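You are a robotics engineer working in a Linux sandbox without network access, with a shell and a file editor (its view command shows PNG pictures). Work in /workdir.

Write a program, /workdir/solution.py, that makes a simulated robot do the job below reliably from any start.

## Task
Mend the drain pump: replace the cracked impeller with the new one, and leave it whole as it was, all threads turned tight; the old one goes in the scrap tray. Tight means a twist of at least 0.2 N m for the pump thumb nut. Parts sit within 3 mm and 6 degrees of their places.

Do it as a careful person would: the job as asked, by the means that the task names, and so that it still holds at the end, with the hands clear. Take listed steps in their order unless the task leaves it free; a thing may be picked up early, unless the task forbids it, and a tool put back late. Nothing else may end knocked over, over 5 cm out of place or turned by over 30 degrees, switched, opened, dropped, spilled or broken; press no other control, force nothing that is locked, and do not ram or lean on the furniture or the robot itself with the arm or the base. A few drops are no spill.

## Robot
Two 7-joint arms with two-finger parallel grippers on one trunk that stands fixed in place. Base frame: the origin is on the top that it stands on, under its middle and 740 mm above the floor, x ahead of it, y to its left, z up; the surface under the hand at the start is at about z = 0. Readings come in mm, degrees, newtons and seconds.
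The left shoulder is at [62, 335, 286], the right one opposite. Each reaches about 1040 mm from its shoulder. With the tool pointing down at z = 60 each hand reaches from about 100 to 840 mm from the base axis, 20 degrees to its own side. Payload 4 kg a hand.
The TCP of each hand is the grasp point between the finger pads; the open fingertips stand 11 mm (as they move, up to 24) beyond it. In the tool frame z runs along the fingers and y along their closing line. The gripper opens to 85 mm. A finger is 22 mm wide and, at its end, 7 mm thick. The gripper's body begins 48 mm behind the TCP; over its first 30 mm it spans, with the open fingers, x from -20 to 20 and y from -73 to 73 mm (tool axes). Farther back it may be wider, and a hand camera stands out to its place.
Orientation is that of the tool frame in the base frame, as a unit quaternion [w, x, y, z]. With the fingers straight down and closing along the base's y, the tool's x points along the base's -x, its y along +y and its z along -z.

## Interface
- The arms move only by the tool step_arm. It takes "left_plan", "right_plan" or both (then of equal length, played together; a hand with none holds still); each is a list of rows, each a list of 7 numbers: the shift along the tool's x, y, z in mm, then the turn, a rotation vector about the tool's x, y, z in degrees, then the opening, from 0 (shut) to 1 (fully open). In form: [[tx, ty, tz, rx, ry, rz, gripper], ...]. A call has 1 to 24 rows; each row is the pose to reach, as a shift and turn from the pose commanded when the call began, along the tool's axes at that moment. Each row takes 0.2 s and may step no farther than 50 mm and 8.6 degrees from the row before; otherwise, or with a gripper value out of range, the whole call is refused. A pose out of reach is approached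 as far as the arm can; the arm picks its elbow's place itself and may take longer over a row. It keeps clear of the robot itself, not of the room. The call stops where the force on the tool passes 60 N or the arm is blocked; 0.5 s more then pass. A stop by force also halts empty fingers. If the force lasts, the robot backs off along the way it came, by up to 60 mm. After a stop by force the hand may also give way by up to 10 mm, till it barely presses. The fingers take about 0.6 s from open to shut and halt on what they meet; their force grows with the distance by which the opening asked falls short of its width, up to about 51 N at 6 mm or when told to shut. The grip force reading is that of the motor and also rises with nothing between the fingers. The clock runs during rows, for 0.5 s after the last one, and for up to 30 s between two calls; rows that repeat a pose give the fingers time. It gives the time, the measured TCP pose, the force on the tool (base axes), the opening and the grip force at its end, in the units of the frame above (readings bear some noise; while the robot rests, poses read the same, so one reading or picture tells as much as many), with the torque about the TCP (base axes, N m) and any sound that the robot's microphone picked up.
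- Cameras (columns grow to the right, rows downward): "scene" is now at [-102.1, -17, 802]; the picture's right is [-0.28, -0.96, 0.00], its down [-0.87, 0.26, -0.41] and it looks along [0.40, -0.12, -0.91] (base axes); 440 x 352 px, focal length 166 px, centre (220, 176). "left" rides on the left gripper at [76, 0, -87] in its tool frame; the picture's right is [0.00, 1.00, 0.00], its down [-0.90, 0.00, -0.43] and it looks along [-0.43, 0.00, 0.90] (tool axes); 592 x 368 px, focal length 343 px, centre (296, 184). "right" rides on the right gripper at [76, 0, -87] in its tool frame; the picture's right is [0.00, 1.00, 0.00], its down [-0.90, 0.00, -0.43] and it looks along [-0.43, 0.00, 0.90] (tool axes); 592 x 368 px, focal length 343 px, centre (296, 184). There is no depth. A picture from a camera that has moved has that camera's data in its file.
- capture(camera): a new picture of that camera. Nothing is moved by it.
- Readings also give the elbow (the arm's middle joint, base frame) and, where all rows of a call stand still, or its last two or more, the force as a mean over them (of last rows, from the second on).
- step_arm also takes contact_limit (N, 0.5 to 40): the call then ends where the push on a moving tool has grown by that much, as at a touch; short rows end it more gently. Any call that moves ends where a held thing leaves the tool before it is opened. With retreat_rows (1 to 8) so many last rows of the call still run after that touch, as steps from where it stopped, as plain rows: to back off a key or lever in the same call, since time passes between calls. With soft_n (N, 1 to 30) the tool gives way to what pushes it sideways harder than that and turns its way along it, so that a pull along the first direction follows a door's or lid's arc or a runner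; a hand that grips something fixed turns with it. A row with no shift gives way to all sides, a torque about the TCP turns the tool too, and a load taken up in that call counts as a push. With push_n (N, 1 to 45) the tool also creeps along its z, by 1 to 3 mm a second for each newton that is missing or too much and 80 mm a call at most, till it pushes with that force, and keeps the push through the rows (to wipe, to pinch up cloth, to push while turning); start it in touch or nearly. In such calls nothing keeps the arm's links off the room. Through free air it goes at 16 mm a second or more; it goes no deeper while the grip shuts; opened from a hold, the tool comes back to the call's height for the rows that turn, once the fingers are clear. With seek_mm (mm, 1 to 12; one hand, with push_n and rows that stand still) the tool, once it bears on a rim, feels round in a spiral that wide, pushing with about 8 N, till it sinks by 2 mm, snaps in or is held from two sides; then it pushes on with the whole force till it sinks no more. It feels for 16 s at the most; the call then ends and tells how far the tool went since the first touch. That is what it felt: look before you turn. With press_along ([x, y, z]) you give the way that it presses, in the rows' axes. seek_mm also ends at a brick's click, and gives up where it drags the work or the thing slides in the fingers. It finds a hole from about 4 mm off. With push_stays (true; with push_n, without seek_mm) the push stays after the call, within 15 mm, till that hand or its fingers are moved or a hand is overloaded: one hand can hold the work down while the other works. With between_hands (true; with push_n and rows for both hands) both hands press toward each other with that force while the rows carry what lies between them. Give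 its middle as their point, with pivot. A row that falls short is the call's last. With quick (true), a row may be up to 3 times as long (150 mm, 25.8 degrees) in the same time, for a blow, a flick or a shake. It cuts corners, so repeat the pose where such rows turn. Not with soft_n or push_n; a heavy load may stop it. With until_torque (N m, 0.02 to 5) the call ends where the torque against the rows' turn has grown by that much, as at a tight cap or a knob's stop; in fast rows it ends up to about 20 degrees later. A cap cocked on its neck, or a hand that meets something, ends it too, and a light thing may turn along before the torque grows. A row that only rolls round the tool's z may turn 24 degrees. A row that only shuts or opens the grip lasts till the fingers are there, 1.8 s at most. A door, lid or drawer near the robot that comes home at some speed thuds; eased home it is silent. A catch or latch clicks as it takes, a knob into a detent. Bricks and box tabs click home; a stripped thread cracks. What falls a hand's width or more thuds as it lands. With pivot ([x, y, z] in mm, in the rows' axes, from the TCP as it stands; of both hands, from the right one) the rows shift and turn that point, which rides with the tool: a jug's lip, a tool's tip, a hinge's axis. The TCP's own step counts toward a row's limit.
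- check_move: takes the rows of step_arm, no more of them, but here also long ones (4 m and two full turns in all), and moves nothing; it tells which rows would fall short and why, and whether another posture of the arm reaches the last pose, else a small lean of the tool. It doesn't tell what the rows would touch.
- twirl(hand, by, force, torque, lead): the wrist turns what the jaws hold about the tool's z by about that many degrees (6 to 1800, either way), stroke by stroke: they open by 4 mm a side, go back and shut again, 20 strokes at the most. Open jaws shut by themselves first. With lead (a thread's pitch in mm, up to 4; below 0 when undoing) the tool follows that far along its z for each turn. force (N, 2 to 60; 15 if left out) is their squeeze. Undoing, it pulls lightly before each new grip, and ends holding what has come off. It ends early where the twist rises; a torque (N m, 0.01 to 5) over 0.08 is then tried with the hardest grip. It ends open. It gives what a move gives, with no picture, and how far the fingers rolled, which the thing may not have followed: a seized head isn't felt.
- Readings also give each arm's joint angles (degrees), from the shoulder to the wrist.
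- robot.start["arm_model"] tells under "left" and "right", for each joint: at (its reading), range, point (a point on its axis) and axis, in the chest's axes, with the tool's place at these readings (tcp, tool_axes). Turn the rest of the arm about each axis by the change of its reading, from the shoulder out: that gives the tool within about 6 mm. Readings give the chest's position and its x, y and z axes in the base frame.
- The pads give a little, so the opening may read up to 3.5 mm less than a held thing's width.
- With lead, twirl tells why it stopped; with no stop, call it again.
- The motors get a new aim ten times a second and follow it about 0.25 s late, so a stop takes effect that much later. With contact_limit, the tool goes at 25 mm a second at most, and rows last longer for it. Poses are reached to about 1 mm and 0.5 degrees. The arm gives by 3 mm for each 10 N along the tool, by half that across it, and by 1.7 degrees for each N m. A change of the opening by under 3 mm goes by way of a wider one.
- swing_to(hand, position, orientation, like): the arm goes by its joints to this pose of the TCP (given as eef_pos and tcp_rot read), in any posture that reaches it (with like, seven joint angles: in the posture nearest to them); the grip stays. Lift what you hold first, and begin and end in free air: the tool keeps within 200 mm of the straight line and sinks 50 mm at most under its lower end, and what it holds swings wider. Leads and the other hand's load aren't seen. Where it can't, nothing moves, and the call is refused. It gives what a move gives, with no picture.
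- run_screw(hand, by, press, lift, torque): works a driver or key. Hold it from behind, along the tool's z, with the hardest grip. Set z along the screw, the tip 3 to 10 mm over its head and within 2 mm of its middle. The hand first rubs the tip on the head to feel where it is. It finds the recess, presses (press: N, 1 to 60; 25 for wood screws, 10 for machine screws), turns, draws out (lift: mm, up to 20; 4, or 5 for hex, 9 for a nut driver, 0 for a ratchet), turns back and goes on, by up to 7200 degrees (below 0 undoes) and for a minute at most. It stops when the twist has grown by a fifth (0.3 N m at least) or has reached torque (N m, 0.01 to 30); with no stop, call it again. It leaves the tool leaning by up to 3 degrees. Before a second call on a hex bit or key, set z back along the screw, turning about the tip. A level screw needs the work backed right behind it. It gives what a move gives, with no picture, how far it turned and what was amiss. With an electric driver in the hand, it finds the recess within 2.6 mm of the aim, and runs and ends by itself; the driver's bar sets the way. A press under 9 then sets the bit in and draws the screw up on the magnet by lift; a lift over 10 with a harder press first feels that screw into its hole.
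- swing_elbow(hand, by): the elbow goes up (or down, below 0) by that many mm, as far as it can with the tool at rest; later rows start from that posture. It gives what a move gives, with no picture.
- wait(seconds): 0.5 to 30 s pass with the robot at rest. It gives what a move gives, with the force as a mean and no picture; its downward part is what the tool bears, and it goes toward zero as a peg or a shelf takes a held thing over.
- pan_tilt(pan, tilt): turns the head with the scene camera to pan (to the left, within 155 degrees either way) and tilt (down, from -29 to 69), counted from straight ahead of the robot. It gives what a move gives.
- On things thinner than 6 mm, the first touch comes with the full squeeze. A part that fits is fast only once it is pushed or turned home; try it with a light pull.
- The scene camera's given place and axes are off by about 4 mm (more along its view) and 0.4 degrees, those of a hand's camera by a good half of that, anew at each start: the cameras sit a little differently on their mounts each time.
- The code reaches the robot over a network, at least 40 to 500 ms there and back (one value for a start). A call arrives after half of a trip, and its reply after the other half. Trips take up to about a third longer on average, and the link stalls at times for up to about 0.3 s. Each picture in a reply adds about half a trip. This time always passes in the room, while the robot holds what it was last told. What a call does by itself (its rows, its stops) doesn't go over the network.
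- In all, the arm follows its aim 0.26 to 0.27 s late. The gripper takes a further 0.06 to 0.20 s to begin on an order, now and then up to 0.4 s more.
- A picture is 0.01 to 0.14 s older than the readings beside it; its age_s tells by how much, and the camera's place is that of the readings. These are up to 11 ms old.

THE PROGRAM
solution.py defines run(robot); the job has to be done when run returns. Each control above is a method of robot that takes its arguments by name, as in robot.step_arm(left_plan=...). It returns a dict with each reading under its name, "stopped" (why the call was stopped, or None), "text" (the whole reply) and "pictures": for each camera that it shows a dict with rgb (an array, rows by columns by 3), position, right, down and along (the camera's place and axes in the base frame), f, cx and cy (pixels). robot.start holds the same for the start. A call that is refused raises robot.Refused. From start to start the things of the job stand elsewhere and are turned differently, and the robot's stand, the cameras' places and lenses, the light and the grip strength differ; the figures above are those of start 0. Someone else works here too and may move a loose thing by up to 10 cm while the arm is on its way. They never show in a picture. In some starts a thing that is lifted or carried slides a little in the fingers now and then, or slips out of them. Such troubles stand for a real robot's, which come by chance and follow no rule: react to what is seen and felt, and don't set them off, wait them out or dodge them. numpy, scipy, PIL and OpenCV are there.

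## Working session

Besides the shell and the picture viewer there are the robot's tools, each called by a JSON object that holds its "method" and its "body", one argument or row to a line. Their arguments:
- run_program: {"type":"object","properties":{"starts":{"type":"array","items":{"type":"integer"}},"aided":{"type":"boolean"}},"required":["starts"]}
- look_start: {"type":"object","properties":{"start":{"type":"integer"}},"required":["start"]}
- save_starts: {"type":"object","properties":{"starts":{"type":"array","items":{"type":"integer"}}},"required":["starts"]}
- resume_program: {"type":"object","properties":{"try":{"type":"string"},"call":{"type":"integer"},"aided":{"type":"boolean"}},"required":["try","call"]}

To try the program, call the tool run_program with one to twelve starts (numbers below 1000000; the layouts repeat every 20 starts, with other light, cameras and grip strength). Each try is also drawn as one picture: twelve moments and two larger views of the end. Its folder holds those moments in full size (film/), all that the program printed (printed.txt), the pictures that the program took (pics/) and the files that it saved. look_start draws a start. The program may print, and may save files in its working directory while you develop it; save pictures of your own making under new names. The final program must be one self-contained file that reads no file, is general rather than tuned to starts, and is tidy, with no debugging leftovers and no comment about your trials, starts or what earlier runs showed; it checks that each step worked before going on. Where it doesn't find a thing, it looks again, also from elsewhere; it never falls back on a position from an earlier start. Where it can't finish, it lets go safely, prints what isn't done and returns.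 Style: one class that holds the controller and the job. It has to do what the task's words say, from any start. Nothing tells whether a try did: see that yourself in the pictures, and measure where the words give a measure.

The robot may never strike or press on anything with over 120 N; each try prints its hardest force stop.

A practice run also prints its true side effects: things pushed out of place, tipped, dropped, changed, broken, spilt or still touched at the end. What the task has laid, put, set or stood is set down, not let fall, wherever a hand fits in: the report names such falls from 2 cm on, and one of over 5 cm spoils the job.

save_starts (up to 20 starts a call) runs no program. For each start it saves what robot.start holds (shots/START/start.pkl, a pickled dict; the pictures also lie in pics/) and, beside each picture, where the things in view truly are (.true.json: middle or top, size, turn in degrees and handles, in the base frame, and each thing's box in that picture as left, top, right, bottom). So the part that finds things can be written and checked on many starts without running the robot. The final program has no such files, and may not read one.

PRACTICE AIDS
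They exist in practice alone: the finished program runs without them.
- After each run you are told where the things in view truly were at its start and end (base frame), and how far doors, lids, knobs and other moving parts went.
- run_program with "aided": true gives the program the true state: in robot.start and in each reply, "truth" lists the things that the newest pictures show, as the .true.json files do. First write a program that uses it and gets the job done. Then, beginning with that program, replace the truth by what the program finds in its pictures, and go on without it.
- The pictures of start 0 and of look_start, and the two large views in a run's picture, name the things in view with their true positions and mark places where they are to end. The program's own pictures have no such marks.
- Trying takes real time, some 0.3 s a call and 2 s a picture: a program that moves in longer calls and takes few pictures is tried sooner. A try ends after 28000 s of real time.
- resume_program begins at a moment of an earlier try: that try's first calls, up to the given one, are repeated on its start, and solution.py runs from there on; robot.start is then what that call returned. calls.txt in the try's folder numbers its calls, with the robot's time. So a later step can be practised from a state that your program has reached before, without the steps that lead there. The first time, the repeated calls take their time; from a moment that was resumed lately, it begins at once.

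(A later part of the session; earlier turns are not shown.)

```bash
        return self.tool @ self.hold if name == self.held else self.loose[name]

    def solids(self, names):
        return [solid for name in names for solid in placed(THINGS[name]["shape"], self.where(name))]

    def look(self):
        picture = self.robot.capture(camera=self.hand)["pictures"][self.hand]
        return make_view(picture, self.mounts.get(self.hand, np.eye(4)), placed(fingers(self.gap), self.tool))

    def pump_shape(self):
        """The motor with what can be seen of the parts that are on it now."""
        shown = [name for name in self.fitted if "impeller" not in name or "cover" not in self.fitted]
        return MOTOR + [solid for name in shown for solid in placed(THINGS[name]["shape"], self.fitted[name])]

    def candidates(self, name, view):
        """Places on the bench where a patch of a thing's colour and size shows, and nothing else is known to be."""
        thing, allowed = THINGS[name], self.bench.copy()
        for other, pose in self.loose.items():
            if other != name and THINGS[other]["shape"] is thing["shape"]:
                allowed &= np.linalg.norm(GRID - pose[:2, 3], axis=-1) > thing["radius"]
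        mask = colour_maps(view, thing["level"])[thing["colour"]]
        return [frame((x, y, 0)) for x, y in patches(mask, thing["radius"], allowed)]

    def spot(self, name, view):
        """Measures a loose thing in a view: first where it was, then wherever its colour shows."""
        thing, last = THINGS[name], self.loose.get(name)
        shape = self.pump_shape() if name == "pump" else thing["shape"]
        view = dict(view, cover=view["cover"] + self.solids([self.held] if self.held else []))
        play = (5, 5, 3 if "impeller" in name else 0, 0, 0, 0 if shape is NUT else 5)
        mount_play = (0,) * 6 if self.hand in self.mounts else MOUNT_PLAY

        def best_fit(middle, yaws, reach):
            pitch = 2.5 * math.dist(view["pose"][:3, 3], middle[:3, 3]) / view["f"]
            steps = np.arange(-reach, reach + pitch, pitch)
            poses = [middle @ frame(yaw=yaw) for yaw in ((0,) if shape is NUT else yaws)]
            guesses = scan(shape, view, poses, np.array(list(itertools.product(steps, steps, [0]))), 2)
            return [refine(shape, guess, [view], play, mount_play=mount_play)[:2] for guess in guesses]

        fits = [(0.0, last)] + (best_fit(last, (-4, 0, 4), 7) if last is not None else [])
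        if max(fit[0] for fit in fits) < SURE:
            for middle in self.candidates(name, view):
                fits += best_fit(middle, range(0, thing["period"], 8), 6 + 0.45 * thing["radius"])
                if max(fit[0] for fit in fits) >= SURE:
                    break
        met, pose = max(fits, key=lambda fit: fit[0])
        if met >= LIKELY:
            self.loose[name] = pose
        return met >= LIKELY

    def find(self, name):
        """Looks for a loose thing from over its last place, from both sides of it, and then all over the table."""
        near = [(self.loose[name][:2, 3], roll) for roll in (0, 80, -80)] if name in self.loose else []
        for (x, y), roll in near + [((270, y), 0) for y in (0, 280, -280)]:
            if not self.held and self.gap < FULL_GAP - 5:
                self.rise()
                self.grip(FULL_GAP)
            self.travel(self.facing((x, y, 280), roll, 15))
            if self.spot(name, self.look()):
                return
        raise RuntimeError(f"the {name} is nowhere to be seen")

    def sight(self, name, view=None):
        """Brings what is known of a thing's place up to date; tells whether it was seen from where the hand is."""
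        name = "pump" if name in self.fitted else name
        if self.spot(name, view or self.look()):
            return True
        self.find(name)
        return False

    def calibrate(self):
        """Finds how the working hand's camera sits on its mount, from views of the pump from all sides."""
        self.find("pump")
        views = []
        for roll, height, aside in ((-90, 215, 45), (-90, 160, -10), (0, 185, -35), (90, 160, 10), (90, 215, -45)):
            before = self.loose["pump"]
            self.travel(self.facing(before[:3, 3] + (0, 0, height), roll) @ frame((0, aside, 0)))
            view = self.look()
            if not self.spot("pump", view) or apart(before, self.loose["pump"]) > 12:
                raise RuntimeError("the pump is not where it was just seen")
            views.append(view)
        met, pose, mount = refine(self.pump_shape(), self.loose["pump"], views, (9, 9, 0, 0, 0, 9),
                                  mount_play=MOUNT_PLAY, reaches=(12, 10, 8, 6, 5, 4, 3, 2, 2))
        if met < LIKELY:
            raise RuntimeError("the views of the pump do not agree")
        self.loose["pump"], self.mounts[self.hand] = pose, mount

    def measure_fitted(self, name, view):
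        """How a part sits on the pump, in the pump's frame, or None where it does not show there."""
        thing, expected = THINGS[name], self.where(name)
        view = dict(view, cover=view["cover"] + self.solids(["pump", *self.fitted.keys() - {name}]))
        yaws = range(-45, 45, 6) if thing["shape"] is IMPELLER else (0,)
        shifts = np.outer(np.arange(-8, 12.0), (0, 0, 1))
        fits = [refine(thing["shape"], guess, [view], (0.1, 0.1, 5, 0, 0, 5 if len(yaws) > 1 else 0))[:2]
                for guess in scan(thing["shape"], view, [expected @ frame(yaw=yaw) for yaw in yaws], shifts, 2)]
        met, pose = max(fits, key=lambda fit: fit[0], default=(0, None))
        return np.linalg.inv(self.loose["pump"]) @ pose if met >= FAINT else None

    def measure_hold(self, view):
        """Measures how the held part lies in the fingers now."""
        shape, tool = THINGS[self.held]["shape"], self.tool
        pivot = tool @ frame((0, 0, 18))
        play = (3, 0.3, 3, 0.3, 5, 0 if shape is NUT else 2)
        fits = [refine(shape, tool @ self.hold, [view], play, pivot)[:2]]
        if fits[0][0] < SURE:
            poses = [pivot @ twist([0, 0, 0, 0, tilt, 0]) @ np.linalg.inv(pivot) @ tool @ self.hold for tilt in range(-30, 31, 5)]
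            shifts = np.array(list(itertools.product(range(-9, 10), [0], range(-8, 14)))) @ tool[:3, :3].T
            fits += [refine(shape, guess, [view], play, pivot)[:2] for guess in scan(shape, view, poses, shifts, 2)]
        met, pose = max(fits, key=lambda fit: fit[0])
        if met >= FAINT:
            self.hold = np.linalg.inv(tool) @ pose

    def survey(self):
        """Clears the view, maps the bare table and finds the pump, the scrap tray and the new impeller."""
        for hand in sorted(SIDES, key=lambda h: -SIDES[h] * self.readings[h + "_eef_pos"][1]):
            self.park(hand)
        self.call(self.robot.pan_tilt, pan=0, tilt=66)
        view = make_view(self.robot.capture(camera="scene")["pictures"]["scene"])
        wood = cv2.medianBlur(colour_maps(view, 0)["wood"].astype(np.uint8), 3)
        self.free = cv2.distanceTransform(wood, cv2.DIST_L2, 5) * CELL
        self.bench = (cv2.morphologyEx(wood, cv2.MORPH_CLOSE, disc(100)) > 0) & (GRID[..., 0] > 70)
        for name in ("pump", "scrap tray", "new impeller"):
            for pose in self.candidates(name, view)[:1]:
                self.loose[name] = pose
        self.use(self.best_hand(self.loose["pump"][:3, 3]) if "pump" in self.loose else "right")
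        for name in ("scrap tray", "new impeller"):
            if name not in self.loose:
                self.find(name)

    # Handling

    def let_go_of_held(self):
        name, self.loose[self.held] = self.held, frame((*self.where(self.held)[:2, 3], 0), yaw_of(self.where(self.held)))
        self.held = self.hold = None
        return name

    def clashes(self, pose, name):
        """Whether the hand at a pose, open for a part, would meet the table, the trunk or another thing."""
        points = apply(pose, hand_points(THINGS[name]["opening"]))
        others = self.solids({*self.loose, *self.fitted} - {name})
        return points[:, 2].min() < 1 or np.hypot(*points.T[:2]).min() < 50 or inside(others, points, 0.5).any()

    def plan(self, name, goals):
        """The hand and its grip, in the part's frame, that take the part to one of the goals with the least strain."""
        thing, options = THINGS[name], []
        for hand, yaw, tilt in itertools.product(SIDES, thing["yaws"], (0, 10, -10, 20, -20, 30, -30)):
            between_tips = (0, 0, thing["grip"] - 19 + 11 * abs(math.sin(math.radians(tilt))))
            grip = tool_down(between_tips, yaw, tilt) @ frame((0, 0, -19))
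            cost = self.strain(hand, self.where(name) @ grip) + (hand != self.hand) * 1.5
            if cost < math.inf:
                options.append((cost + min((self.strain(hand, goal @ grip) for goal in goals), default=0), hand, grip))
        for cost, hand, grip in sorted(options, key=lambda option: option[0]):
            if cost < math.inf and not self.clashes(self.where(name) @ grip, name):
                return hand, grip
        return None

    def come_over(self, name, choose):
        """Brings a hand just over a part, looking on the way; choose gives the hand and its pose on the part."""
        thing = THINGS[name]
        lift = 70
        for _ in range(6):
            hand, aim = choose()
            self.use(hand)
            self.travel(raised(aim, lift))
            if abs(self.gap - thing["opening"]) > 2:
                self.grip(thing["opening"])
            view = self.look()
            seen = self.sight(name, view)
            if seen and name in self.fitted and thing["shape"] is IMPELLER:
                self.check_fitted(name, view)
            hand, fresh = choose()
            change = untwist(np.linalg.inv(aim) @ fresh)
            if seen and lift < 70 and hand == self.hand and np.abs(change).max() < 6:
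                self.settle(self.within_reach(raised(fresh, lift - 4)))
                return fresh
            lift = thing["top"] + 24 - thing["grip"] + 12 if seen else 70
        raise RuntimeError(f"the {name} does not keep still")

    def close_on(self, name, opening=0):
        self.grip(opening)
        if abs(self.gap - THINGS[name]["width"]) > 2.5:
            raise RuntimeError(f"the fingers closed to {self.gap} mm instead of holding the {name}")

    def take_up(self, name):
        """Notes that the closed fingers now carry a part, lifts it and checks that it came along."""
        self.held, self.hold = name, np.linalg.inv(self.tool) @ self.where(name)
        self.fitted.pop(name, None)
        self.loose.pop(name, None)
        self.move(raised(self.tool, 30), 6)
        self.measure_hold(self.look())

    def pick(self, name, goals):
        def choose():
            choice = self.plan(name, goals)
            if not choice:
                raise RuntimeError(f"no hand can take the {name} where it is")
            return choice[0], self.where(name) @ choice[1]

        short = self.lower(self.come_over(name, choose), 3)
        if short > 6:
            raise RuntimeError(f"the fingers met something on their way down round the {name}")
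        self.close_on(name)
        self.take_up(name)

    def put(self, base, goals, entry):
        """Sets the held part down at one of the goals, given in the frame of a base thing or of the table."""
        name = self.held

        def aim():
            poses = [(self.loose[base] if base else np.eye(4)) @ goal @ np.linalg.inv(self.hold) for goal in goals]
            pose = min(poses, key=lambda p: self.strain(self.hand, p))
            if self.strain(self.hand, pose) == math.inf:
                raise RuntimeError(f"the hand cannot reach the place for the {name}")
            return pose

        def line_up(lift):
            for _ in range(4):
                before = aim()
                self.travel(raised(before, lift))
                view = self.look()
                self.measure_hold(view)
                if (not base or self.sight(base, view)) and apart(before, aim()) < (15 if lift > entry + 20 else 3):
                    return aim()
            raise RuntimeError(f"the {name} does not line up with its place")

        if base:
            line_up(max(entry + 45, self.clear_height() - aim()[2, 3]))
        for ahead, aside in ((0, 0), (0, 0), (0.9, 0), (-0.9, 0), (0, 0.8), (0, -0.8)) if base == "pump" else ((0, 0),):
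            goal = line_up(entry + 8) @ frame((ahead, aside, 0))
            self.settle(raised(goal, entry + 4))
            short = self.lower(raised(goal, -3)) - 3
            if short < (2 if base == "pump" else 4):
                break
            self.move(raised(self.tool, entry + 8 - short), 4)
        else:
            raise RuntimeError(f"the {name} does not go down into its place")
        pose = raised(self.where(name), -short)
        self.held = self.hold = None
        if base == "pump":
            self.fitted[name] = min(goals, key=lambda g: np.abs(self.loose["pump"] @ g - pose).sum())
        else:
            self.loose[name] = frame(pose[:3, 3], yaw_of(pose))
        self.grip(THINGS[name]["opening"])
        self.move(self.within_reach(raised(self.tool, 35)), 8)

    def free_place(self, name, hands):
        """Poses for a part at the best bare spot of the table that the given hands reach."""
        room = THINGS[name]["room"]
        cost = np.linalg.norm(GRID - self.loose["pump"][:2, 3], axis=-1) + 10 * np.maximum(room + 10 - self.free, 0)
        cost += 10 * np.maximum(140 + room - np.linalg.norm(GRID, axis=-1), 0) + 1e4 * ~self.bench
        for other, pose in self.loose.items():
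            if other != name:
                cost += 20 * np.maximum(room + THINGS[other]["room"] - np.linalg.norm(GRID - pose[:2, 3], axis=-1), 0)
        for hand in hands:
            cost += 10 * np.maximum(abs(np.linalg.norm(GRID - self.shoulder[hand][:2], axis=-1) - 510) - 150, 0)
        x, y = GRID[np.unravel_index(cost.argmin(), cost.shape)]
        return [frame((x, y, 0), yaw) for yaw in range(0, 360, 30)]

    def set_aside(self, hands=()):
        """Stands the held part on the table; a spot that turns out to be taken is struck from the map."""
        goals = self.free_place(self.held, {self.hand, *hands})
        try:
            self.put(None, goals, 0)
        except RuntimeError:
            self.free = np.minimum(self.free, np.maximum(np.linalg.norm(GRID - goals[0][:2, 3], axis=-1) - 30, 0))
            raise

    def carry(self, name, base, goals, entry):
        """Takes a part to a base thing, by way of the table where no hand reaches both places well."""
        def placed_goals():
            return [self.loose[base] @ goal for goal in goals]

        if not self.plan(name, placed_goals()):
            self.pick(name, [])
            self.set_aside(SIDES)
        self.pick(name, placed_goals())
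        self.put(base, goals, entry)

    def check_fitted(self, name, view=None):
        """Checks by eye that a part is on the pump at the height that it should have."""
        view = view or self.look()
        pose = self.measure_fitted(name, view) if self.spot("pump", view) else None
        if pose is None or abs(pose[2, 3] - self.fitted[name][2, 3]) > 2:
            raise RuntimeError(f"the {name} is not seen in its place on the pump")
        self.fitted[name] = frame(self.fitted[name][:3, 3], yaw_of(pose))

    def fit(self, name):
        """Puts a part on the pump; a nut comes to rest on top of its thread."""
        thing = THINGS[name]
        if name not in self.fitted:
            seat = raised(thing["seat"], THREAD if name in NUTS else 0)
            self.carry(name, "pump", [seat @ frame(yaw=a) for a in range(0, 360, thing["period"])], thing["entry"])
        self.check_fitted(name)

    # Turning the nuts

    def on_nut(self, name, roll):
        return self.facing((*self.where(name)[:2, 3], TURNING_HEIGHT), roll)

    def come_to_nut(self, name, roll):
        hand = self.best_hand(self.loose["pump"][:3, 3])
        self.use(hand)
        aim = self.come_over(name, lambda: (hand, self.on_nut(name, roll)))
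        self.grip(THINGS[name]["width"] + 6)
        if self.lower(aim, 3) > 3:
            raise RuntimeError(f"the fingers met something on their way down round the {name}")
        self.settle(aim)

    def turn(self, by, per_row, **guard):
        """Rolls the hand as a nut goes on its thread, clockwise from above; tells if it was stopped."""
        shares = np.linspace(0, 1, math.ceil(abs(by) / per_row) + 1)[1:]
        return self.play(np.outer(shares, (0, 0, PITCH * by / 360, 0, 0, by)), **guard)

    def new_grip(self, name, roll, look):
        """Opens the fingers round a nut, rolls back and centres on it again."""
        self.grip(THINGS[name]["width"] + 6)
        if self.turn(self.roll(self.hand, self.tool) - roll, 24):
            raise RuntimeError("the hand was stopped as it rolled back")
        if look:
            before = self.where(name)
            if not self.spot("pump", self.look()) or apart(before, self.where(name)) > 5:
                raise RuntimeError("the pump has shifted under the hand")
        self.settle(self.on_nut(name, roll))

    def advance(self, name, by):
        """Keeps count of how high a nut is on its thread."""
        seat = THINGS[name]["seat"]
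        self.fitted[name] = raised(seat, np.clip(self.fitted[name][2, 3] - seat[2, 3] - PITCH * by / 360, 0, THREAD))

    def unscrew(self, name):
        """Turns a nut off its stud and ends with it in the fingers."""
        self.come_to_nut(name, -90)
        self.close_on(name)
        self.turn(-36, 4, push_n=10)
        for count in range(24):
            self.new_grip(name, -90, count % 3 == 0)
            self.close_on(name, THINGS[name]["width"] - 3.5)
            at_the_top = self.fitted[name][2, 3] - THINGS[name]["seat"][2, 3] >= THREAD
            if self.turn(-180, 15):
                raise RuntimeError(f"the hand was stopped as it undid the {name}")
            self.advance(name, -180)
            if at_the_top:
                self.close_on(name)
                before = self.tool
                if not self.move(raised(before, THREAD + 2), 1, contact_limit=2.5):
                    self.fitted[name] = raised(self.fitted[name], self.tool[2, 3] - before[2, 3])
                    return self.take_up(name)
        raise RuntimeError(f"the {name} does not come off its thread")

    def tighten(self, name, torque):
        """Turns a nut on slowly, pressing the pump to the table; tells whether the twist reached the torque."""
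        self.new_grip(name, 40, True)
        self.close_on(name)
        self.play(np.zeros((3, 6)), push_n=12)
        return bool(self.turn(60, 2.5, push_n=12, until_torque=torque))

    def screw_on(self, name):
        """Runs a nut down its thread and turns it tight."""
        self.come_to_nut(name, 90)
        for count in range(24):
            self.close_on(name, THINGS[name]["width"] - 3.5)
            met = self.turn(180, 15, until_torque=0.1)
            self.advance(name, 90 - self.roll(self.hand, self.tool))
            if met and self.tighten(name, TIGHT) and self.tighten(name, PROOF):
                self.advance(name, 360 * THREAD / PITCH)
                self.grip(THINGS[name]["width"] + 6)
                self.move(raised(self.tool, 35), 8)
                return self.check_fitted(name)
            self.new_grip(name, 90, count % 3 == 2)
        raise RuntimeError(f"the {name} does not get tight")

    # The job

    def take_off(self, name):
        """Takes a nut or the cover off the pump and stands it on the table."""
        if name in self.fitted:
            if name in NUTS:
                self.unscrew(name)
            else:
                self.pick(name, [])
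            self.set_aside()

    def scrap(self, name):
        """Lays a part in the middle of the scrap tray and checks that it is there."""
        goals = [frame((0, 0, TRAY_FLOOR), yaw) for yaw in range(0, 360, 30)]
        self.carry(name, "scrap tray", goals, 12)
        self.sight(name)
        if apart(self.loose[name], self.loose["scrap tray"]) > 40:
            raise RuntimeError(f"the {name} is not in the scrap tray")

    def fasten(self, name):
        self.fit(name)
        self.screw_on(name)

    def free_the_hand(self):
        """Sets down what the hand carries, or opens it a little, and takes it up clear of the work."""
        if self.held:
            self.set_aside()
        elif self.hand not in self.parked:
            self.grip(max(self.gap + 6, 32))
            self.rise()

    def attempt(self, step, *arguments):
        """Tries a step a few times, each time with a free hand; tells whether it worked."""
        for count in range(5):
            try:
                if count:
                    self.free_the_hand()
                step(*arguments)
                return True
            except (RuntimeError, self.robot.Refused) as trouble:
                print(f"Trouble: {trouble}")
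        return False

    def run(self):
        steps = [("find the pump, the scrap tray and the new impeller", self.survey),
                 *((f"take the {name} off", self.take_off, name) for name in (*NUTS, "cover")),
                 ("lay the cracked impeller in the scrap tray", self.scrap, "cracked impeller"),
                 *((f"fit the {name}", self.fit, name) for name in ("new impeller", "cover")),
                 *((f"screw the {name} on tight", self.fasten, name) for name in NUTS)]
        while steps and self.attempt(*steps[0][1:]):
            steps.pop(0)
        if steps:
            self.attempt(self.free_the_hand)
        self.attempt(self.park, self.hand)
        print("Not done: " + "; ".join(step[0] for step in steps) if steps else "The pump is mended.")


def run(robot):
    PumpRepair(robot).run()
E
python - <<'E'
s=open('/workdir/src/job.py').read()
s=s.replace('''CLEAR_HEIGHT = 130.0
''','''CLEAR_HEIGHT = 130.0
TIGHT, PROOF = 0.36, 0.28

# Shares of a shape's edges that a picture has to show
SURE, LIKELY, FAINT = 0.5, 0.36, 0.22
''').replace('''FULL_GAP = 85.0
''','''FULL_GAP = 85.0
MOUNT_PLAY = (2.5, 2.5, 3, 0.3, 0.3, 0.3)
''')
open('/workdir/src/job.py','w').write(s)
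E
cat > dev/debug.py <<'E'


# ---- development logging
import time as _time, traceback as _tb, pickle as _pk
np.set_printoptions(precision=2, suppress=True, linewidth=220)
_S = dict(job=None, truth={}, n=0, depth=0, fits=[], pic=None)
_NAMES = {'pump': 'drain pump motor', 'cover': 'pump cover', 'first nut': 'pump thumb nut', 'second nut': 'pump thumb nut'}
def _log(*a):
    j = _S['job']; print('%6.1f' % j.readings['t'], '  ' * _S['depth'], *a, flush=True)
def _note(rep):
    t = rep.get('truth') if isinstance(rep, dict) else None
    if t:
        new = {}
        for x in (t['things'] if isinstance(t, dict) else t): new.setdefault(x['name'], []).append(x)
        _S['truth'].update(new)
def _true(name, pose=None):
    l = _S['truth'].get(_NAMES.get(name, name))
    if not l: return ''
    t = l[0] if pose is None else min(l, key=lambda t: math.dist(t['centre'][:2], pose[:2, 3]))
    return 'TRUE %s z%s yaw %s tilt %s' % (t['centre'][:2], t['foot_top_z'][0], t['yaw'], t['tilt'])
def _ps(p): return '(%.1f %.1f %.1f y%.1f l%.1f)' % (*p[:3, 3], yaw_of(p), min(lean_of(p), 180 - lean_of(p)))
class _Robot:
    def __init__(s, r): s.r = r; s.start = r.start; s.Refused = r.Refused; s.calls = 0
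    def __getattr__(s, k):
        f = getattr(s.r, k)
        def g(**kw):
            rep = f(**kw); _note(rep); s.calls += 1
            if k == 'capture': _S['n'] += 1
            else:
                j = _S['job']; h = j.hand
                x = [l for l in rep['text'].split('\n') if l.strip() and not l.startswith(('left', 'right', 'chest', 'head', 't:', 'truth'))]
                if k != 'step_arm' or x or _VERBOSE:
                    _log('#%d' % s.calls, k, {a: b for a, b in kw.items() if 'plan' not in a and a not in ('position', 'orientation', 'like')}, rep[h + '_eef_pos'], 'F', rep[h + '_contact_force'], 'gap', rep[h + '_finger_gap'], 'q', [round(a) for a in rep[h + '_joint angles']], 'elb', [round(a) for a in rep[h + '_elbow']], str(x)[:230] if x else '')
            return rep
        return g
_refine = refine
def refine(shape, pose, views, *a, **k):
    r = _refine(shape, pose, views, *a, **k); _S['fits'].append((r, shape, views[-1])); return r
def _overlay(tag):
    if not _S['fits']: return 'no fit'
    (met, pose, mount), shape, view = max(_S['fits'], key=lambda f: f[0][0])
    view = dict(view, pose=view['pose'] @ mount)
    im = cv2.resize((255 * (np.clip(view['rgb'][:, :, ::-1], 0, 255) / 255) ** 0.8).astype(np.uint8), None, fx=2, fy=2)
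    for q in pixels(view, visible_edges(placed(shape, pose), view)[0]): cv2.circle(im, tuple(int(v) for v in np.round(q * 2 + 0.5)), 1, (0, 0, 255), -1)
    cv2.putText(im, '%d %s %.2f' % (_S['n'], tag, met), (8, 30), 0, 1, (0, 255, 0), 2)
    cv2.imwrite('fit_%03d_%s.jpg' % (_S['n'], tag.replace(' ', '_')), im)
    out = 'met %.2f of %d %s' % (met, len(_S['fits']), np.array(sorted((f[0][0] for f in _S['fits']), reverse=True)[1:5]))
    _S['fits'].clear(); return out
def _wrap(name, after=None, enter=False):
    f = getattr(PumpRepair, name, None)
    if f is None: return
    def g(self, *a, **k):
        if enter:
            _log('>', name, *[x for x in a if isinstance(x, (str, int, float))], self.hand, '#%d' % self.robot.calls); _S['depth'] += 1
        else: _S['fits'].clear()
        t0 = _time.process_time()
        try: r = f(self, *a, **k)
        except (RuntimeError, self.robot.Refused): raise
        finally:
            if enter: _S['depth'] -= 1
        if after: after(self, a, r, _time.process_time() - t0)
        return r
    setattr(PumpRepair, name, g)
_wrap('spot', lambda s, a, r, dt: _log('pic', _S['n'], 'spot', a[0], r, _overlay('spot ' + a[0]), _ps(s.loose[a[0]]) if a[0] in s.loose else None, _true(a[0], s.loose.get(a[0])), '%.1fs' % dt))
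_wrap('measure_hold', lambda s, a, r, dt: _log('pic', _S['n'], 'hold', s.held, _overlay('hold ' + s.held), s.hold[:3, 3], 'axis', s.hold[:3, 2], _ps(s.where(s.held)), _true(s.held, s.where(s.held)), '%.1fs' % dt))
_wrap('measure_fitted', lambda s, a, r, dt: _log('pic', _S['n'], 'fitted', a[0], _overlay('fitted ' + a[0]), None if r is None else _ps(r), _true(a[0], s.where(a[0]))))
_wrap('calibrate', lambda s, a, r, dt: _log('mount', untwist(s.mounts[s.hand]), 'met %.2f' % _S['fits'][-1][0][0], _ps(s.loose['pump']), _true('pump')), True)
_wrap('lower', lambda s, a, r, dt: _log('lower short %.1f' % r, _ps(s.tool)) if abs(r) > 1 else None)
def _rel(s, name):
    l = _S['truth'].get('pump thumb nut'); m = _S['truth'].get('drain pump motor')
    if l and m:
        t = min(l, key=lambda t: math.dist(t['centre'][:2], s.where(name)[:2, 3])); return 'nut rel %d z %s motor %s %s' % ((t['yaw'] - m[0]['yaw']) % 360, t['centre'][2], m[0]['centre'], m[0]['yaw'])
_wrap('tighten', lambda s, a, r, dt: _log('tighten', a, r, 'turned %.1f' % (40 - s.roll(s.hand, s.tool)), _ps(s.tool), _rel(s, a[0])))
_wrap('advance', lambda s, a, r, dt: _log('advance %.0f' % a[1], 'z %.1f' % s.fitted[a[0]][2, 3], _ps(s.tool), 'gf', s.readings[s.hand + '_grasp_force'], 'elb', [round(x) for x in s.readings[s.hand + '_elbow']], _rel(s, a[0])))
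_wrap('free_place', lambda s, a, r, dt: _log('free place', a[0], r[0][:2, 3]))
for _n in ('survey', 'find', 'take_off', 'scrap', 'fit', 'fasten', 'pick', 'put', 'free_the_hand', 'park', 'stand_up'): _wrap(_n, None, True)
def _dump(j):
    _pk.dump({k: v for k, v in j.__dict__.items() if k not in ('robot', 'readings')}, open('state_%04d.pkl' % j.robot.calls, 'wb'))
def run(robot):
    j = _S['job'] = PumpRepair(_Robot(robot)); _note(robot.start)
    t0 = _time.time()
    try: _main(j)
    except Exception: _tb.print_exc(file=__import__('sys').stdout)
    _log('END real %.0f s, cpu %.0f s, pics %d calls %d' % (_time.time() - t0, _time.process_time(), _S['n'], j.robot.calls))
E
cat > dev/build.sh <<'E'
#!/bin/bash
# build.sh [main file]: without an argument, the clean program
cd /workdir
cat src/vision.py src/job.py > src/clean.py
if [ -n "$1" ]; then cat src/clean.py dev/debug.py "$1" > solution.py; else cp src/clean.py solution.py; fi
python -m pyflakes solution.py 2>/dev/null; python -c "import ast;ast.parse(open('solution.py').read())"
E
chmod +x dev/build.sh
cat > dev/m_survey.py <<'E'
_VERBOSE = True
def _main(j):
    j.attempt(j.survey)
    _log({k: _ps(v) for k, v in j.loose.items()})
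    cv2.imwrite('maps.png', np.dstack([j.bench * 90, np.clip(j.free * 3, 0, 255), j.bench * 0])[::-1, ::-1].astype(np.uint8))
    for n in ('scrap tray', 'new impeller'): j.attempt(j.find, n)
E
cat > dev/m_all.py <<'E'
_VERBOSE = False
def _main(j): j.run()
E
dev/build.sh dev/m_survey.py
cat > dev/t4.py <<'E'
import sys,glob,time,pickle,json; sys.path[:0]=['src','dev']
from clean import *
class R: pass
for i in range(20):
    r=R(); r.start=pickle.load(open(f'shots/{i}/start.pkl','rb')); j=PumpRepair(r)
    view=make_view(r.start['pictures']['scene'])
    wood = cv2.medianBlur(colour_maps(view, 0)["wood"].astype(np.uint8), 3)
    j.bench = (cv2.morphologyEx(wood, cv2.MORPH_CLOSE, disc(100)) > 0) & (GRID[..., 0] > 70)
    d={x['name']:x for x in json.load(open(f'shots/{i}/pics/000_scene.true.json'))['things']}
    print(i,[(n,[int(math.dist(p[:2,3],d[t]['centre'][:2])) for p in j.candidates(n,view)]) for n,t in (('pump','drain pump motor'),('scrap tray','scrap tray'),('new impeller','new impeller'))])
E
python dev/t4.py
```

```text
0 [('pump', [16, 364, 394]), ('scrap tray', [10, 223]), ('new impeller', [9, 525, 316])]
1 [('pump', [17, 514, 403]), ('scrap tray', [7, 215, 266]), ('new impeller', [2, 374, 447])]
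2 [('pump', [20, 371, 450]), ('scrap tray', [1, 212, 279]), ('new impeller', [8, 424, 348])]
3 [('pump', [14, 467, 273]), ('scrap tray', [18, 252, 282]), ('new impeller', [10, 263, 443])]
4 [('pump', [12, 240, 471]), ('scrap tray', [5]), ('new impeller', [2, 136, 325])]
5 [('pump', [17, 398, 376]), ('scrap tray', [1, 227]), ('new impeller', [2, 392, 343])]
6 [('pump', [17, 416, 451]), ('scrap tray', [11, 215, 281]), ('new impeller', [6, 269, 462])]
7 [('pump', [13, 518, 367]), ('scrap tray', [10, 220, 277]), ('new impeller', [2, 425, 358])]
8 [('pump', [13, 415, 499]), ('scrap tray', [7, 205, 278]), ('new impeller', [7, 462, 401])]
9 [('pump', [23, 418, 405]), ('scrap tray', [13, 247]), ('new impeller', [10, 557, 312])]
10 [('pump', [24, 374, 472]), ('scrap tray', [6, 211, 281]), ('new impeller', [10, 352, 372])]
11 [('pump', [16, 377, 188]), ('scrap tray', [18, 239]), ('new impeller', [8, 452, 332])]
12 [('pump', [17, 197, 577]), ('scrap tray', [5, 293, 357]), ('new impeller', [4, 554, 156])]
13 [('pump', [21, 425, 465]), ('scrap tray', [6, 256, 301]), ('new impeller', [4, 262, 252])]
14 [('pump', [22, 482, 388]), ('scrap tray', [9, 211, 275]), ('new impeller', [7, 354, 400])]
15 [('pump', [18, 379, 464]), ('scrap tray', [7, 258, 305]), ('new impeller', [4, 344, 164])]
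16 [('pump', [11, 358, 492]), ('scrap tray', [10]), ('new impeller', [12, 469, 399])]
17 [('pump', [13, 318, 432]), ('scrap tray', [1, 232, 270]), ('new impeller', [2, 492, 560])]
18 [('pump', [16, 432, 378]), ('scrap tray', [8, 224, 282]), ('new impeller', [9, 417, 216])]
19 [('pump', [10, 309, 463]), ('scrap tray', [7, 210, 280]), ('new impeller', [5, 447, 375])]
```

{"method": "run_program", "body": {
  "starts": [1,4,12,19],
  "aided": true
}}

```text
start 1: the program ran to its end; ended at 49 s after 25 calls; force stops 0; side effects: none; picture: runs/016_start1/film.png
truly, at the start (base frame, mm): drain pump motor middle [371.0, 71.0, 42.0], turned -96.0 degrees; new impeller middle [344.0, 254.0, 13.0], turned 89.0 degrees; pump cover middle [355.0, 73.0, 82.0], turned -96.0 degrees; pump thumb nut middle [376.0, 119.0, 84.0], turned -96.0 degrees; pump thumb nut middle [366.0, 24.0, 84.0], turned -96.0 degrees; cracked impeller middle [371.0, 71.0, 69.0], turned -96.0 degrees; pmp scrap top [361.0, -220.0, 4.0], turned -91.0 degrees; scrap tray middle [361.0, -220.0, 7.0], turned -91.0 degrees; drain pump leaflet middle [621.0, 49.0, 133.0], turned -90.0 degrees; spares tray middle [316.0, 296.0, 7.0], turned -98.0 degrees; green glass cloth middle [339.0, 541.0, 22.0], its own corners [[393.0, 593.0, 7.0], [354.0, 494.0, 1.0], [402.0, 511.0, 32.0], [273.0, 667.0, 1.0]], 25% lying open; red tea towel middle [386.0, -429.0, 21.0], its own corners [[260.0, -433.0, 1.0], [351.0, -479.0, 1.0], [525.0, -379.0, 1.0], [416.0, -476.0, 23.0]], 19% lying open
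truly, at the end (base frame, mm): drain pump motor middle [371.0, 71.0, 42.0], turned -96.0 degrees; new impeller middle [344.0, 254.0, 13.0], turned 89.0 degrees; pump cover middle [355.0, 73.0, 82.0], turned -96.0 degrees; pump thumb nut middle [376.0, 119.0, 84.0], turned -96.0 degrees; pump thumb nut middle [366.0, 24.0, 84.0], turned -96.0 degrees; pmp scrap top [361.0, -220.0, 4.0], turned -91.0 degrees; spares tray middle [316.0, 296.0, 7.0], turned -98.0 degrees; green glass cloth middle [339.0, 541.0, 22.0], its own corners [[393.0, 593.0, 7.0], [354.0, 494.0, 1.0], [402.0, 511.0, 32.0], [273.0, 667.0, 1.0]], 25% lying open; drain pump leaflet middle [621.0, 49.0, 133.0], turned -90.0 degrees
met 0.71 of 3 [0.65 0.62] (369.6 68.8 0.0 y-95.7 l0.0) TRUE [371.0, 71.0] z0.0 yaw -96.0 tilt 0 0.3s
  27.4      #11 step_arm {} [379.3, 77.3, 158.7] F [0.3, 0.0, -0.4] gap 85.2 q [62, 36, 17, 85, -12, 61, -79] elb [185, -107, 624] 
  28.9      #12 step_arm {} [374.8, 76.0, 160.7] F [-0.8, 0.4, -0.1] gap 85.2 q [63, 36, 17, 86, -11, 60, -80] elb [177, -114, 624] 
  29.7      pic 4 spot pump True met 0.59 of 3 [0.35 0.29] (371.1 68.9 0.0 y-95.7 l0.0) TRUE [371.0, 71.0] z0.0 yaw -96.0 tilt 0 0.3s
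  29.7      #14 step_arm {} [340.9, 91.2, 187.0] F [0.2, -0.5, 0.4] gap 85.2 q [52, 33, -6, 85, 4, 63, -7] elb [203, -152, 637] 
  33.1      #15 step_arm {} [343.3, 90.1, 184.6] F [-0.2, 0.1, 0.1] gap 85.2 q [52, 33, -6, 85, 4, 62, -7] elb [207, -154, 638] 
  33.9      pic 5 spot pump True met 0.65 of 3 [0.53 0.49] (373.0 70.7 0.0 y-95.8 l0.0) TRUE [371.0, 71.0] z0.0 yaw -96.0 tilt 0 0.3s
  33.9      #17 step_arm {} [378.9, 78.4, 159.9] F [0.8, 0.7, 0.8] gap 85.2 q [35, 39, -29, 84, 20, 62, 75] elb [280, -185, 612] 
  37.6      pic 6 spot pump True met 0.69 of 3 [0.43 0.36] (371.5 73.3 0.0 y-95.7 l0.0) TRUE [371.0, 71.0] z0.0 yaw -96.0 tilt 0 0.3s
  37.6      #19 step_arm {} [342.2, 38.3, 214.9] F [-0.4, 0.0, 0.5] gap 85.2 q [32, 30, -32, 90, 16, 66, 75] elb [237, -226, 656] 
  39.2      pic 7 spot pump True met 0.67 of 3 [0.51 0.47] (371.5 73.5 0.0 y-95.8 l0.0) TRUE [371.0, 71.0] z0.0 yaw -96.0 tilt 0 0.3s
  39.2    mount [-1.62  2.58 -5.33 -0.02 -0.25  0.34] met 0.58 (371.4 71.5 0.0 y-96.2 l0.0) TRUE [371.0, 71.0] z0.0 yaw -96.0 tilt 0
  39.2  {'pump': '(371.4 71.5 0.0 y-96.2 l0.0)', 'scrap tray': '(363.0 -225.0 0.0 y-0.0 l0.0)', 'new impeller': '(345.0 252.0 0.0 y-0.0 l0.0)'}
  39.2  > find scrap tray right #20
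  39.2    #21 step_arm {} [366.3, -225.8, 280.3] F [-0.2, 0.4, -0.1] gap 85.2 q [5, -6, -12, 119, -3, 51, 5] elb [15, -340, 706] 
  44.4    #22 step_arm {} [363.4, -224.7, 280.4] F [0.2, 0.2, 0.3] gap 85.2 q [5, -6, -12, 120, -3, 52, 4] elb [11, -339, 706] 
  45.2    pic 8 spot scrap tray True met 0.60 of 6 [0.54 0.5  0.47 0.47] (366.2 -218.9 0.0 y-1.3 l0.0) TRUE [361.0, -220.0] z0.0 yaw -91.0 tilt 0 0.4s
  45.2  > find new impeller right #23
  45.2    #24 step_arm {} [344.7, 253.8, 278.4] F [0.0, -0.6, 0.7] gap 85.2 q [50, 41, -30, 58, 23, 70, -13] elb [238, -123, 603] 
  48.9    pic 9 spot new impeller True met 0.76 of 3 [0.75 0.74] (344.5 253.8 6.0 y-0.5 l0.0) TRUE [344.0, 254.0] z4.0 yaw 89.0 tilt 0 0.1s
  48.9  END real 59 s, cpu 6 s, pics 9 calls 25

start 4: the program ran to its end; ended at 49 s after 26 calls; force stops 0; side effects: none; picture: runs/016_start4/film.png
truly, at the start (base frame, mm): drain pump motor middle [154.0, -116.0, 42.0], turned -70.0 degrees; new impeller middle [161.0, 37.0, 9.0], turned 153.0 degrees; pump cover middle [139.0, -121.0, 82.0], turned -70.0 degrees; pump thumb nut middle [137.0, -71.0, 84.0], turned -70.0 degrees; pump thumb nut middle [170.0, -161.0, 84.0], turned -70.0 degrees; pmp scrap top [249.0, -317.0, 4.0], turned -83.0 degrees; drain pump leaflet middle [504.0, -18.0, 133.0], turned -85.0 degrees; red tea towel middle [280.0, -535.0, 21.0], its own corners [[154.0, -539.0, 1.0], [245.0, -585.0, 1.0], [419.0, -485.0, 1.0], [310.0, -582.0, 23.0]], 19% lying open; scrap tray middle [249.0, -317.0, 7.0], turned -83.0 degrees
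truly, at the end (base frame, mm): drain pump motor middle [154.0, -116.0, 42.0], turned -70.0 degrees; new impeller middle [161.0, 37.0, 9.0], turned 153.0 degrees; pump cover middle [139.0, -121.0, 82.0], turned -70.0 degrees; pump thumb nut middle [137.0, -71.0, 84.0], turned -70.0 degrees; pump thumb nut middle [170.0, -161.0, 84.0], turned -70.0 degrees; cracked impeller middle [154.0, -116.0, 69.0], turned -70.0 degrees; pmp scrap top [249.0, -317.0, 4.0], turned -83.0 degrees; spares tray middle [223.0, 219.0, 7.0], turned -81.0 degrees; drain pump leaflet middle [504.0, -18.0, 133.0], turned -85.0 degrees
{} [156.7, -123.4, 159.1] F [0.7, 1.0, 0.4] gap 85.3 q [66, 31, -17, 95, 11, 55, 81] elb [151, 134, 650] 
  29.5      #12 step_arm {} [154.3, -125.8, 159.3] F [0.4, 0.2, -0.3] gap 85.3 q [67, 31, -17, 95, 11, 55, 81] elb [152, 135, 646] 
  30.3      pic 4 spot pump True met 0.75 of 3 [0.47 0.43] (152.6 -115.8 0.0 y-70.0 l0.0) TRUE [154.0, -116.0] z0.0 yaw -70.0 tilt 0 0.3s
  30.3      #14 step_arm {} [184.4, -111.9, 186.8] F [-0.1, -1.2, 0.0] gap 85.3 q [77, 27, 5, 94, -3, 59, 8] elb [106, 148, 660] 
  34.1      #15 step_arm {} [187.9, -109.3, 184.4] F [-0.4, 0.6, -0.3] gap 85.3 q [77, 27, 5, 95, -2, 58, 8] elb [106, 145, 660] 
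  34.9      pic 5 spot pump True met 0.77 of 3 [0.62 0.53] (153.7 -116.6 0.0 y-70.1 l0.0) TRUE [154.0, -116.0] z0.0 yaw -70.0 tilt 0 0.3s
  34.9      #17 step_arm {} [154.8, -125.3, 160.3] F [-0.1, 0.4, 1.1] gap 85.3 q [97, 31, 29, 96, -17, 57, -74] elb [39, 108, 642] 
  38.6      pic 6 spot pump True met 0.71 of 3 [0.43 0.41] (154.7 -115.4 0.0 y-70.1 l0.0) TRUE [154.0, -116.0] z0.0 yaw -70.0 tilt 0 0.3s
  38.6      #19 step_arm {} [145.4, -73.0, 215.2] F [-0.4, 0.8, -0.6] gap 85.3 q [100, 20, 31, 102, -12, 60, -77] elb [40, 180, 680] 
  40.1      pic 7 spot pump True met 0.73 of 3 [0.62 0.62] (154.5 -115.0 0.0 y-70.0 l0.0) TRUE [154.0, -116.0] z0.0 yaw -70.0 tilt 0 0.3s
  40.1    mount [-0.31  0.03  2.91  0.05  0.09 -0.14] met 0.70 (153.6 -115.5 0.0 y-69.9 l0.0) TRUE [154.0, -116.0] z0.0 yaw -70.0 tilt 0
  40.1  {'pump': '(153.6 -115.5 0.0 y-69.9 l0.0)', 'scrap tray': '(255.0 -321.0 0.0 y-0.0 l0.0)', 'new impeller': '(162.0 39.0 0.0 y-0.0 l0.0)'}
  40.1  > find scrap tray left #20
  40.1    #21 step_arm {} [258.1, -320.2, 276.3] F [-0.8, 0.2, -0.5] gap 85.3 q [76, 43, 9, 50, -7, 73, 4] elb [131, 52, 589] 
  44.4    #22 step_arm {} [254.9, -321.6, 281.0] F [0.6, 0.3, 0.0] gap 85.3 q [76, 43, 8, 50, -7, 72, 4] elb [130, 51, 592] 
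  45.2    pic 8 spot scrap tray True met 0.51 of 3 [0.45 0.38] (251.0 -319.3 0.0 y4.3 l0.0) TRUE [249.0, -317.0] z0.0 yaw -83.0 tilt 0 0.1s
  45.2  > find new impeller left #23
  45.2    #24 step_arm {} [157.5, 39.3, 281.6] F [-0.3, 0.1, 0.7] gap 85.3 q [79, -9, 6, 122, 2, 52, -2] elb [53, 396, 701] 
  48.3    #25 step_arm {} [163.1, 38.5, 279.6] F [-0.2, -0.1, -0.3] gap 85.3 q [78, -8, 7, 121, 1, 52, 0] elb [51, 390, 704] 
  49.1    pic 9 spot new impeller True met 0.70 of 3 [0.68 0.66] (160.7 36.5 4.9 y-9.2 l0.0) TRUE [161.0, 37.0] z0.0 yaw 153.0 tilt 0 0.1s
  49.1  END real 57 s, cpu 6 s, pics 9 calls 26

start 12: the program ran to its end; ended at 50 s after 23 calls; force stops 0; side effects: none; picture: runs/016_start12/film.png
truly, at the start (base frame, mm): drain pump motor middle [211.0, 216.0, 42.0], turned -76.0 degrees; new impeller middle [196.0, 410.0, 9.0], turned -42.0 degrees; pump cover middle [196.0, 213.0, 82.0], turned -76.0 degrees; pump thumb nut middle [200.0, 263.0, 84.0], turned -76.0 degrees; pump thumb nut middle [223.0, 170.0, 84.0], turned -76.0 degrees; pmp scrap top [272.0, -23.0, 4.0], turned 134.0 degrees; scrap tray middle [272.0, -23.0, 7.0], turned 134.0 degrees; green glass cloth middle [303.0, 647.0, 22.0], its own corners [[358.0, 699.0, 7.0], [318.0, 600.0, 1.0], [367.0, 617.0, 32.0], [238.0, 773.0, 1.0]], 25% lying open; drain pump leaflet middle [623.0, 158.0, 133.0], turned -91.0 degrees; spares tray middle [321.0, 436.0, 7.0], turned -72.0 degrees
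truly, at the end (base frame, mm): drain pump motor middle [211.0, 216.0, 42.0], turned -76.0 degrees; new impeller middle [196.0, 410.0, 9.0], turned -42.0 degrees; pump cover middle [196.0, 213.0, 82.0], turned -76.0 degrees; pump thumb nut middle [200.0, 263.0, 84.0], turned -76.0 degrees; pump thumb nut middle [223.0, 170.0, 84.0], turned -76.0 degrees; cracked impeller middle [211.0, 216.0, 69.0], turned -76.0 degrees; pmp scrap top [272.0, -23.0, 4.0], turned 134.0 degrees; spares tray middle [321.0, 436.0, 7.0], turned -72.0 degrees; scrap tray middle [272.0, -23.0, 7.0], turned 134.0 degrees
212.1 218.3 0.0 y-75.8 l0.0) TRUE [211.0, 216.0] z0.0 yaw -76.0 tilt 0 2.7s
  22.3      #9 step_arm {} [200.7, 173.7, 215.2] F [-0.2, 1.0, -1.0] gap 85.2 q [85, 34, 19, 79, -11, 70, -81] elb [84, -96, 634] 
  29.1      pic 3 spot pump True met 0.83 of 3 [0.77 0.69] (212.8 215.9 0.0 y-75.9 l0.0) TRUE [211.0, 216.0] z0.0 yaw -76.0 tilt 0 0.3s
  29.1      #11 step_arm {} [214.9, 226.2, 159.9] F [-0.8, -1.0, 0.7] gap 85.2 q [84, 44, 19, 70, -14, 68, -79] elb [97, -38, 592] 
  30.8      pic 4 spot pump True met 0.73 of 3 [0.48 0.48] (212.8 216.2 0.0 y-75.9 l0.0) TRUE [211.0, 216.0] z0.0 yaw -76.0 tilt 0 0.3s
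  30.8      #13 step_arm {} [179.2, 225.6, 185.3] F [-0.1, 0.0, 0.7] gap 85.2 q [76, 41, -4, 70, 3, 69, -5] elb [131, -67, 603] 
  34.7      pic 5 spot pump True met 0.77 of 3 [0.66 0.34] (212.3 217.7 0.0 y-75.9 l0.0) TRUE [211.0, 216.0] z0.0 yaw -76.0 tilt 0 0.3s
  34.7      #15 step_arm {} [215.3, 226.9, 159.4] F [0.4, -0.3, -1.2] gap 85.2 q [62, 46, -25, 69, 19, 69, 78] elb [206, -69, 576] 
  38.6      pic 6 spot pump True met 0.77 of 3 [0.5  0.45] (210.8 217.7 0.0 y-75.9 l0.0) TRUE [211.0, 216.0] z0.0 yaw -76.0 tilt 0 0.3s
  38.6      #17 step_arm {} [198.0, 174.0, 216.3] F [-1.2, 0.1, 0.2] gap 85.2 q [59, 36, -27, 77, 17, 70, 77] elb [192, -124, 631] 
  40.5      pic 7 spot pump True met 0.80 of 3 [0.77 0.6 ] (210.5 217.5 0.0 y-75.7 l0.0) TRUE [211.0, 216.0] z0.0 yaw -76.0 tilt 0 0.3s
  40.5    mount [-0.51  2.14 -3.67  0.21  0.02  0.19] met 0.72 (211.9 217.3 0.0 y-76.1 l0.0) TRUE [211.0, 216.0] z0.0 yaw -76.0 tilt 0
  40.5  {'pump': '(211.9 217.3 0.0 y-76.1 l0.0)', 'scrap tray': '(273.0 -18.0 0.0 y-0.0 l0.0)', 'new impeller': '(174.0 255.0 0.0 y-0.0 l0.0)'}
  40.5  > find scrap tray right #18
  40.5    #19 step_arm {} [276.0, -17.4, 278.9] F [-0.1, -0.4, -0.3] gap 85.2 q [45, 2, -10, 112, -1, 51, 2] elb [74, -325, 704] 
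  45.6    #20 step_arm {} [271.9, -17.8, 279.7] F [-0.6, 0.0, 0.3] gap 85.2 q [45, 2, -10, 112, 0, 51, 1] elb [71, -327, 705] 
  46.5    pic 8 spot scrap tray True met 0.53 of 6 [0.53 0.36 0.18 0.18] (274.1 -22.6 0.0 y41.2 l0.0) TRUE [272.0, -23.0] z0.0 yaw 134.0 tilt 0 0.4s
  46.5  > find new impeller right #21
  46.5    #22 step_arm {} [174.1, 255.4, 278.6] F [-0.2, 0.8, 0.8] gap 85.2 q [70, 31, -16, 73, 11, 63, -7] elb [140, -127, 645] 
  49.4    pic 9 spot new impeller True met 0.86 of 6 [0.73 0.71 0.38 0.36] (197.1 411.0 0.2 y48.4 l0.0) TRUE [196.0, 410.0] z0.0 yaw -42.0 tilt 0 0.3s
  49.4  END real 58 s, cpu 6 s, pics 9 calls 23

start 19: the program ran to its end; ended at 51 s after 22 calls; force stops 0; side effects: none; picture: runs/016_start19/film.png
truly, at the start (base frame, mm): drain pump motor middle [247.0, 81.0, 42.0], turned -86.0 degrees; new impeller middle [268.0, 299.0, 13.0], turned 153.0 degrees; pump cover middle [232.0, 80.0, 82.0], turned -86.0 degrees; pmp scrap top [218.0, -180.0, 4.0], turned -87.0 degrees; drain pump leaflet middle [516.0, 83.0, 133.0], turned -89.0 degrees; spares tray middle [274.0, 320.0, 7.0], turned -107.0 degrees; scrap tray middle [218.0, -180.0, 7.0], turned -87.0 degrees; green glass cloth middle [232.0, 576.0, 22.0], its own corners [[287.0, 628.0, 7.0], [248.0, 530.0, 1.0], [296.0, 547.0, 32.0], [167.0, 702.0, 1.0]], 25% lying open
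truly, at the end (base frame, mm): drain pump motor middle [247.0, 81.0, 42.0], turned -86.0 degrees; new impeller middle [268.0, 299.0, 13.0], turned 153.0 degrees; pump cover middle [232.0, 80.0, 82.0], turned -86.0 degrees; pump thumb nut middle [244.0, 129.0, 84.0], turned -86.0 degrees; pmp scrap top [218.0, -180.0, 4.0], turned -87.0 degrees; spares tray middle [274.0, 320.0, 7.0], turned -107.0 degrees; drain pump leaflet middle [516.0, 83.0, 133.0], turned -89.0 degrees; green glass cloth middle [232.0, 576.0, 22.0], its own corners [[287.0, 628.0, 7.0], [248.0, 530.0, 1.0], [296.0, 547.0, 32.0], [167.0, 702.0, 1.0]], 25% lying open
0.2, 0.5, -0.8] gap 85.4 q [64, 10, -3, 102, 1, 52, 0] elb [100, -264, 699] 
  22.5        pic 2 spot pump True met 0.80 of 6 [0.65 0.37 0.21 0.2 ] (246.8 82.4 0.0 y-85.4 l0.0) TRUE [247.0, 81.0] z0.0 yaw -86.0 tilt 0 2.6s
  22.5      #9 step_arm {} [228.7, 41.8, 214.7] F [0.7, -0.7, 0.1] gap 85.4 q [75, 19, 13, 101, -5, 60, -84] elb [100, -195, 683] 
  29.2      pic 3 spot pump True met 0.80 of 3 [0.66 0.56] (246.7 79.8 0.0 y-85.4 l0.0) TRUE [247.0, 81.0] z0.0 yaw -86.0 tilt 0 0.3s
  29.2      #11 step_arm {} [250.9, 88.6, 161.0] F [-0.8, 0.7, 0.2] gap 85.4 q [74, 29, 12, 97, -7, 55, -82] elb [124, -135, 654] 
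  31.1      pic 4 spot pump True met 0.72 of 3 [0.55 0.46] (247.0 80.1 0.0 y-85.4 l0.0) TRUE [247.0, 81.0] z0.0 yaw -86.0 tilt 0 0.3s
  31.1      #13 step_arm {} [215.2, 94.6, 185.3] F [0.2, 0.9, 0.2] gap 85.4 q [63, 27, -10, 96, 5, 58, -8] elb [152, -164, 662] 
  35.0      pic 5 spot pump True met 0.77 of 3 [0.51 0.38] (246.9 81.5 0.0 y-85.4 l0.0) TRUE [247.0, 81.0] z0.0 yaw -86.0 tilt 0 0.3s
  35.0      #15 step_arm {} [250.5, 90.1, 158.7] F [0.7, 0.3, 0.9] gap 85.4 q [44, 34, -33, 96, 21, 57, 72] elb [229, -176, 638] 
  39.1      pic 6 spot pump True met 0.78 of 3 [0.48 0.48] (245.3 81.9 0.0 y-85.4 l0.0) TRUE [247.0, 81.0] z0.0 yaw -86.0 tilt 0 0.3s
  39.1      #17 step_arm {} [227.4, 40.9, 214.1] F [-0.9, 0.6, 0.3] gap 85.4 q [39, 23, -37, 101, 16, 61, 76] elb [188, -235, 676] 
  41.1      pic 7 spot pump True met 0.79 of 3 [0.66 0.64] (245.2 81.9 0.0 y-85.4 l0.0) TRUE [247.0, 81.0] z0.0 yaw -86.0 tilt 0 0.3s
  41.1    mount [-0.51  1.06 -1.15 -0.13  0.07 -0.02] met 0.71 (246.4 81.1 0.0 y-85.3 l0.0) TRUE [247.0, 81.0] z0.0 yaw -86.0 tilt 0
  41.1  {'pump': '(246.4 81.1 0.0 y-85.3 l0.0)', 'scrap tray': '(222.0 -186.0 0.0 y-0.0 l0.0)', 'new impeller': '(270.0 291.0 0.0 y-0.0 l0.0)'}
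  41.1  > find scrap tray right #18
  41.1    #19 step_arm {} [230.9, -177.1, 281.4] F [0.3, -0.4, 0.8] gap 85.4 q [10, -22, -18, 128, -12, 59, 20] elb [-95, -359, 675] 
  46.5    pic 8 spot scrap tray True met 0.50 of 6 [0.5  0.49 0.49 0.49] (219.1 -181.8 0.0 y89.6 l0.0) TRUE [218.0, -180.0] z0.0 yaw -87.0 tilt 0 0.4s
  46.5  > find new impeller right #20
  46.5    #21 step_arm {} [271.4, 291.1, 279.2] F [-0.3, 0.4, 0.1] gap 85.4 q [54, 44, -42, 57, 33, 73, -17] elb [239, -97, 590] 
  50.6    pic 9 spot new impeller True met 0.68 of 3 [0.68 0.66] (267.5 298.6 3.8 y0.0 l0.0) TRUE [268.0, 299.0] z4.0 yaw 153.0 tilt 0 0.1s
  50.6  END real 58 s, cpu 6 s, pics 9 calls 22
```

```bash
ls /workdir/runs
```

```text
002_start1
003_start0
004_start0
005_start0
006_start0
007_start0
008_start0
009_start0
010_start0
011_start0
012_start0
013_start0
014_start0
015_start0
016_start1
016_start12
016_start19
016_start4
```

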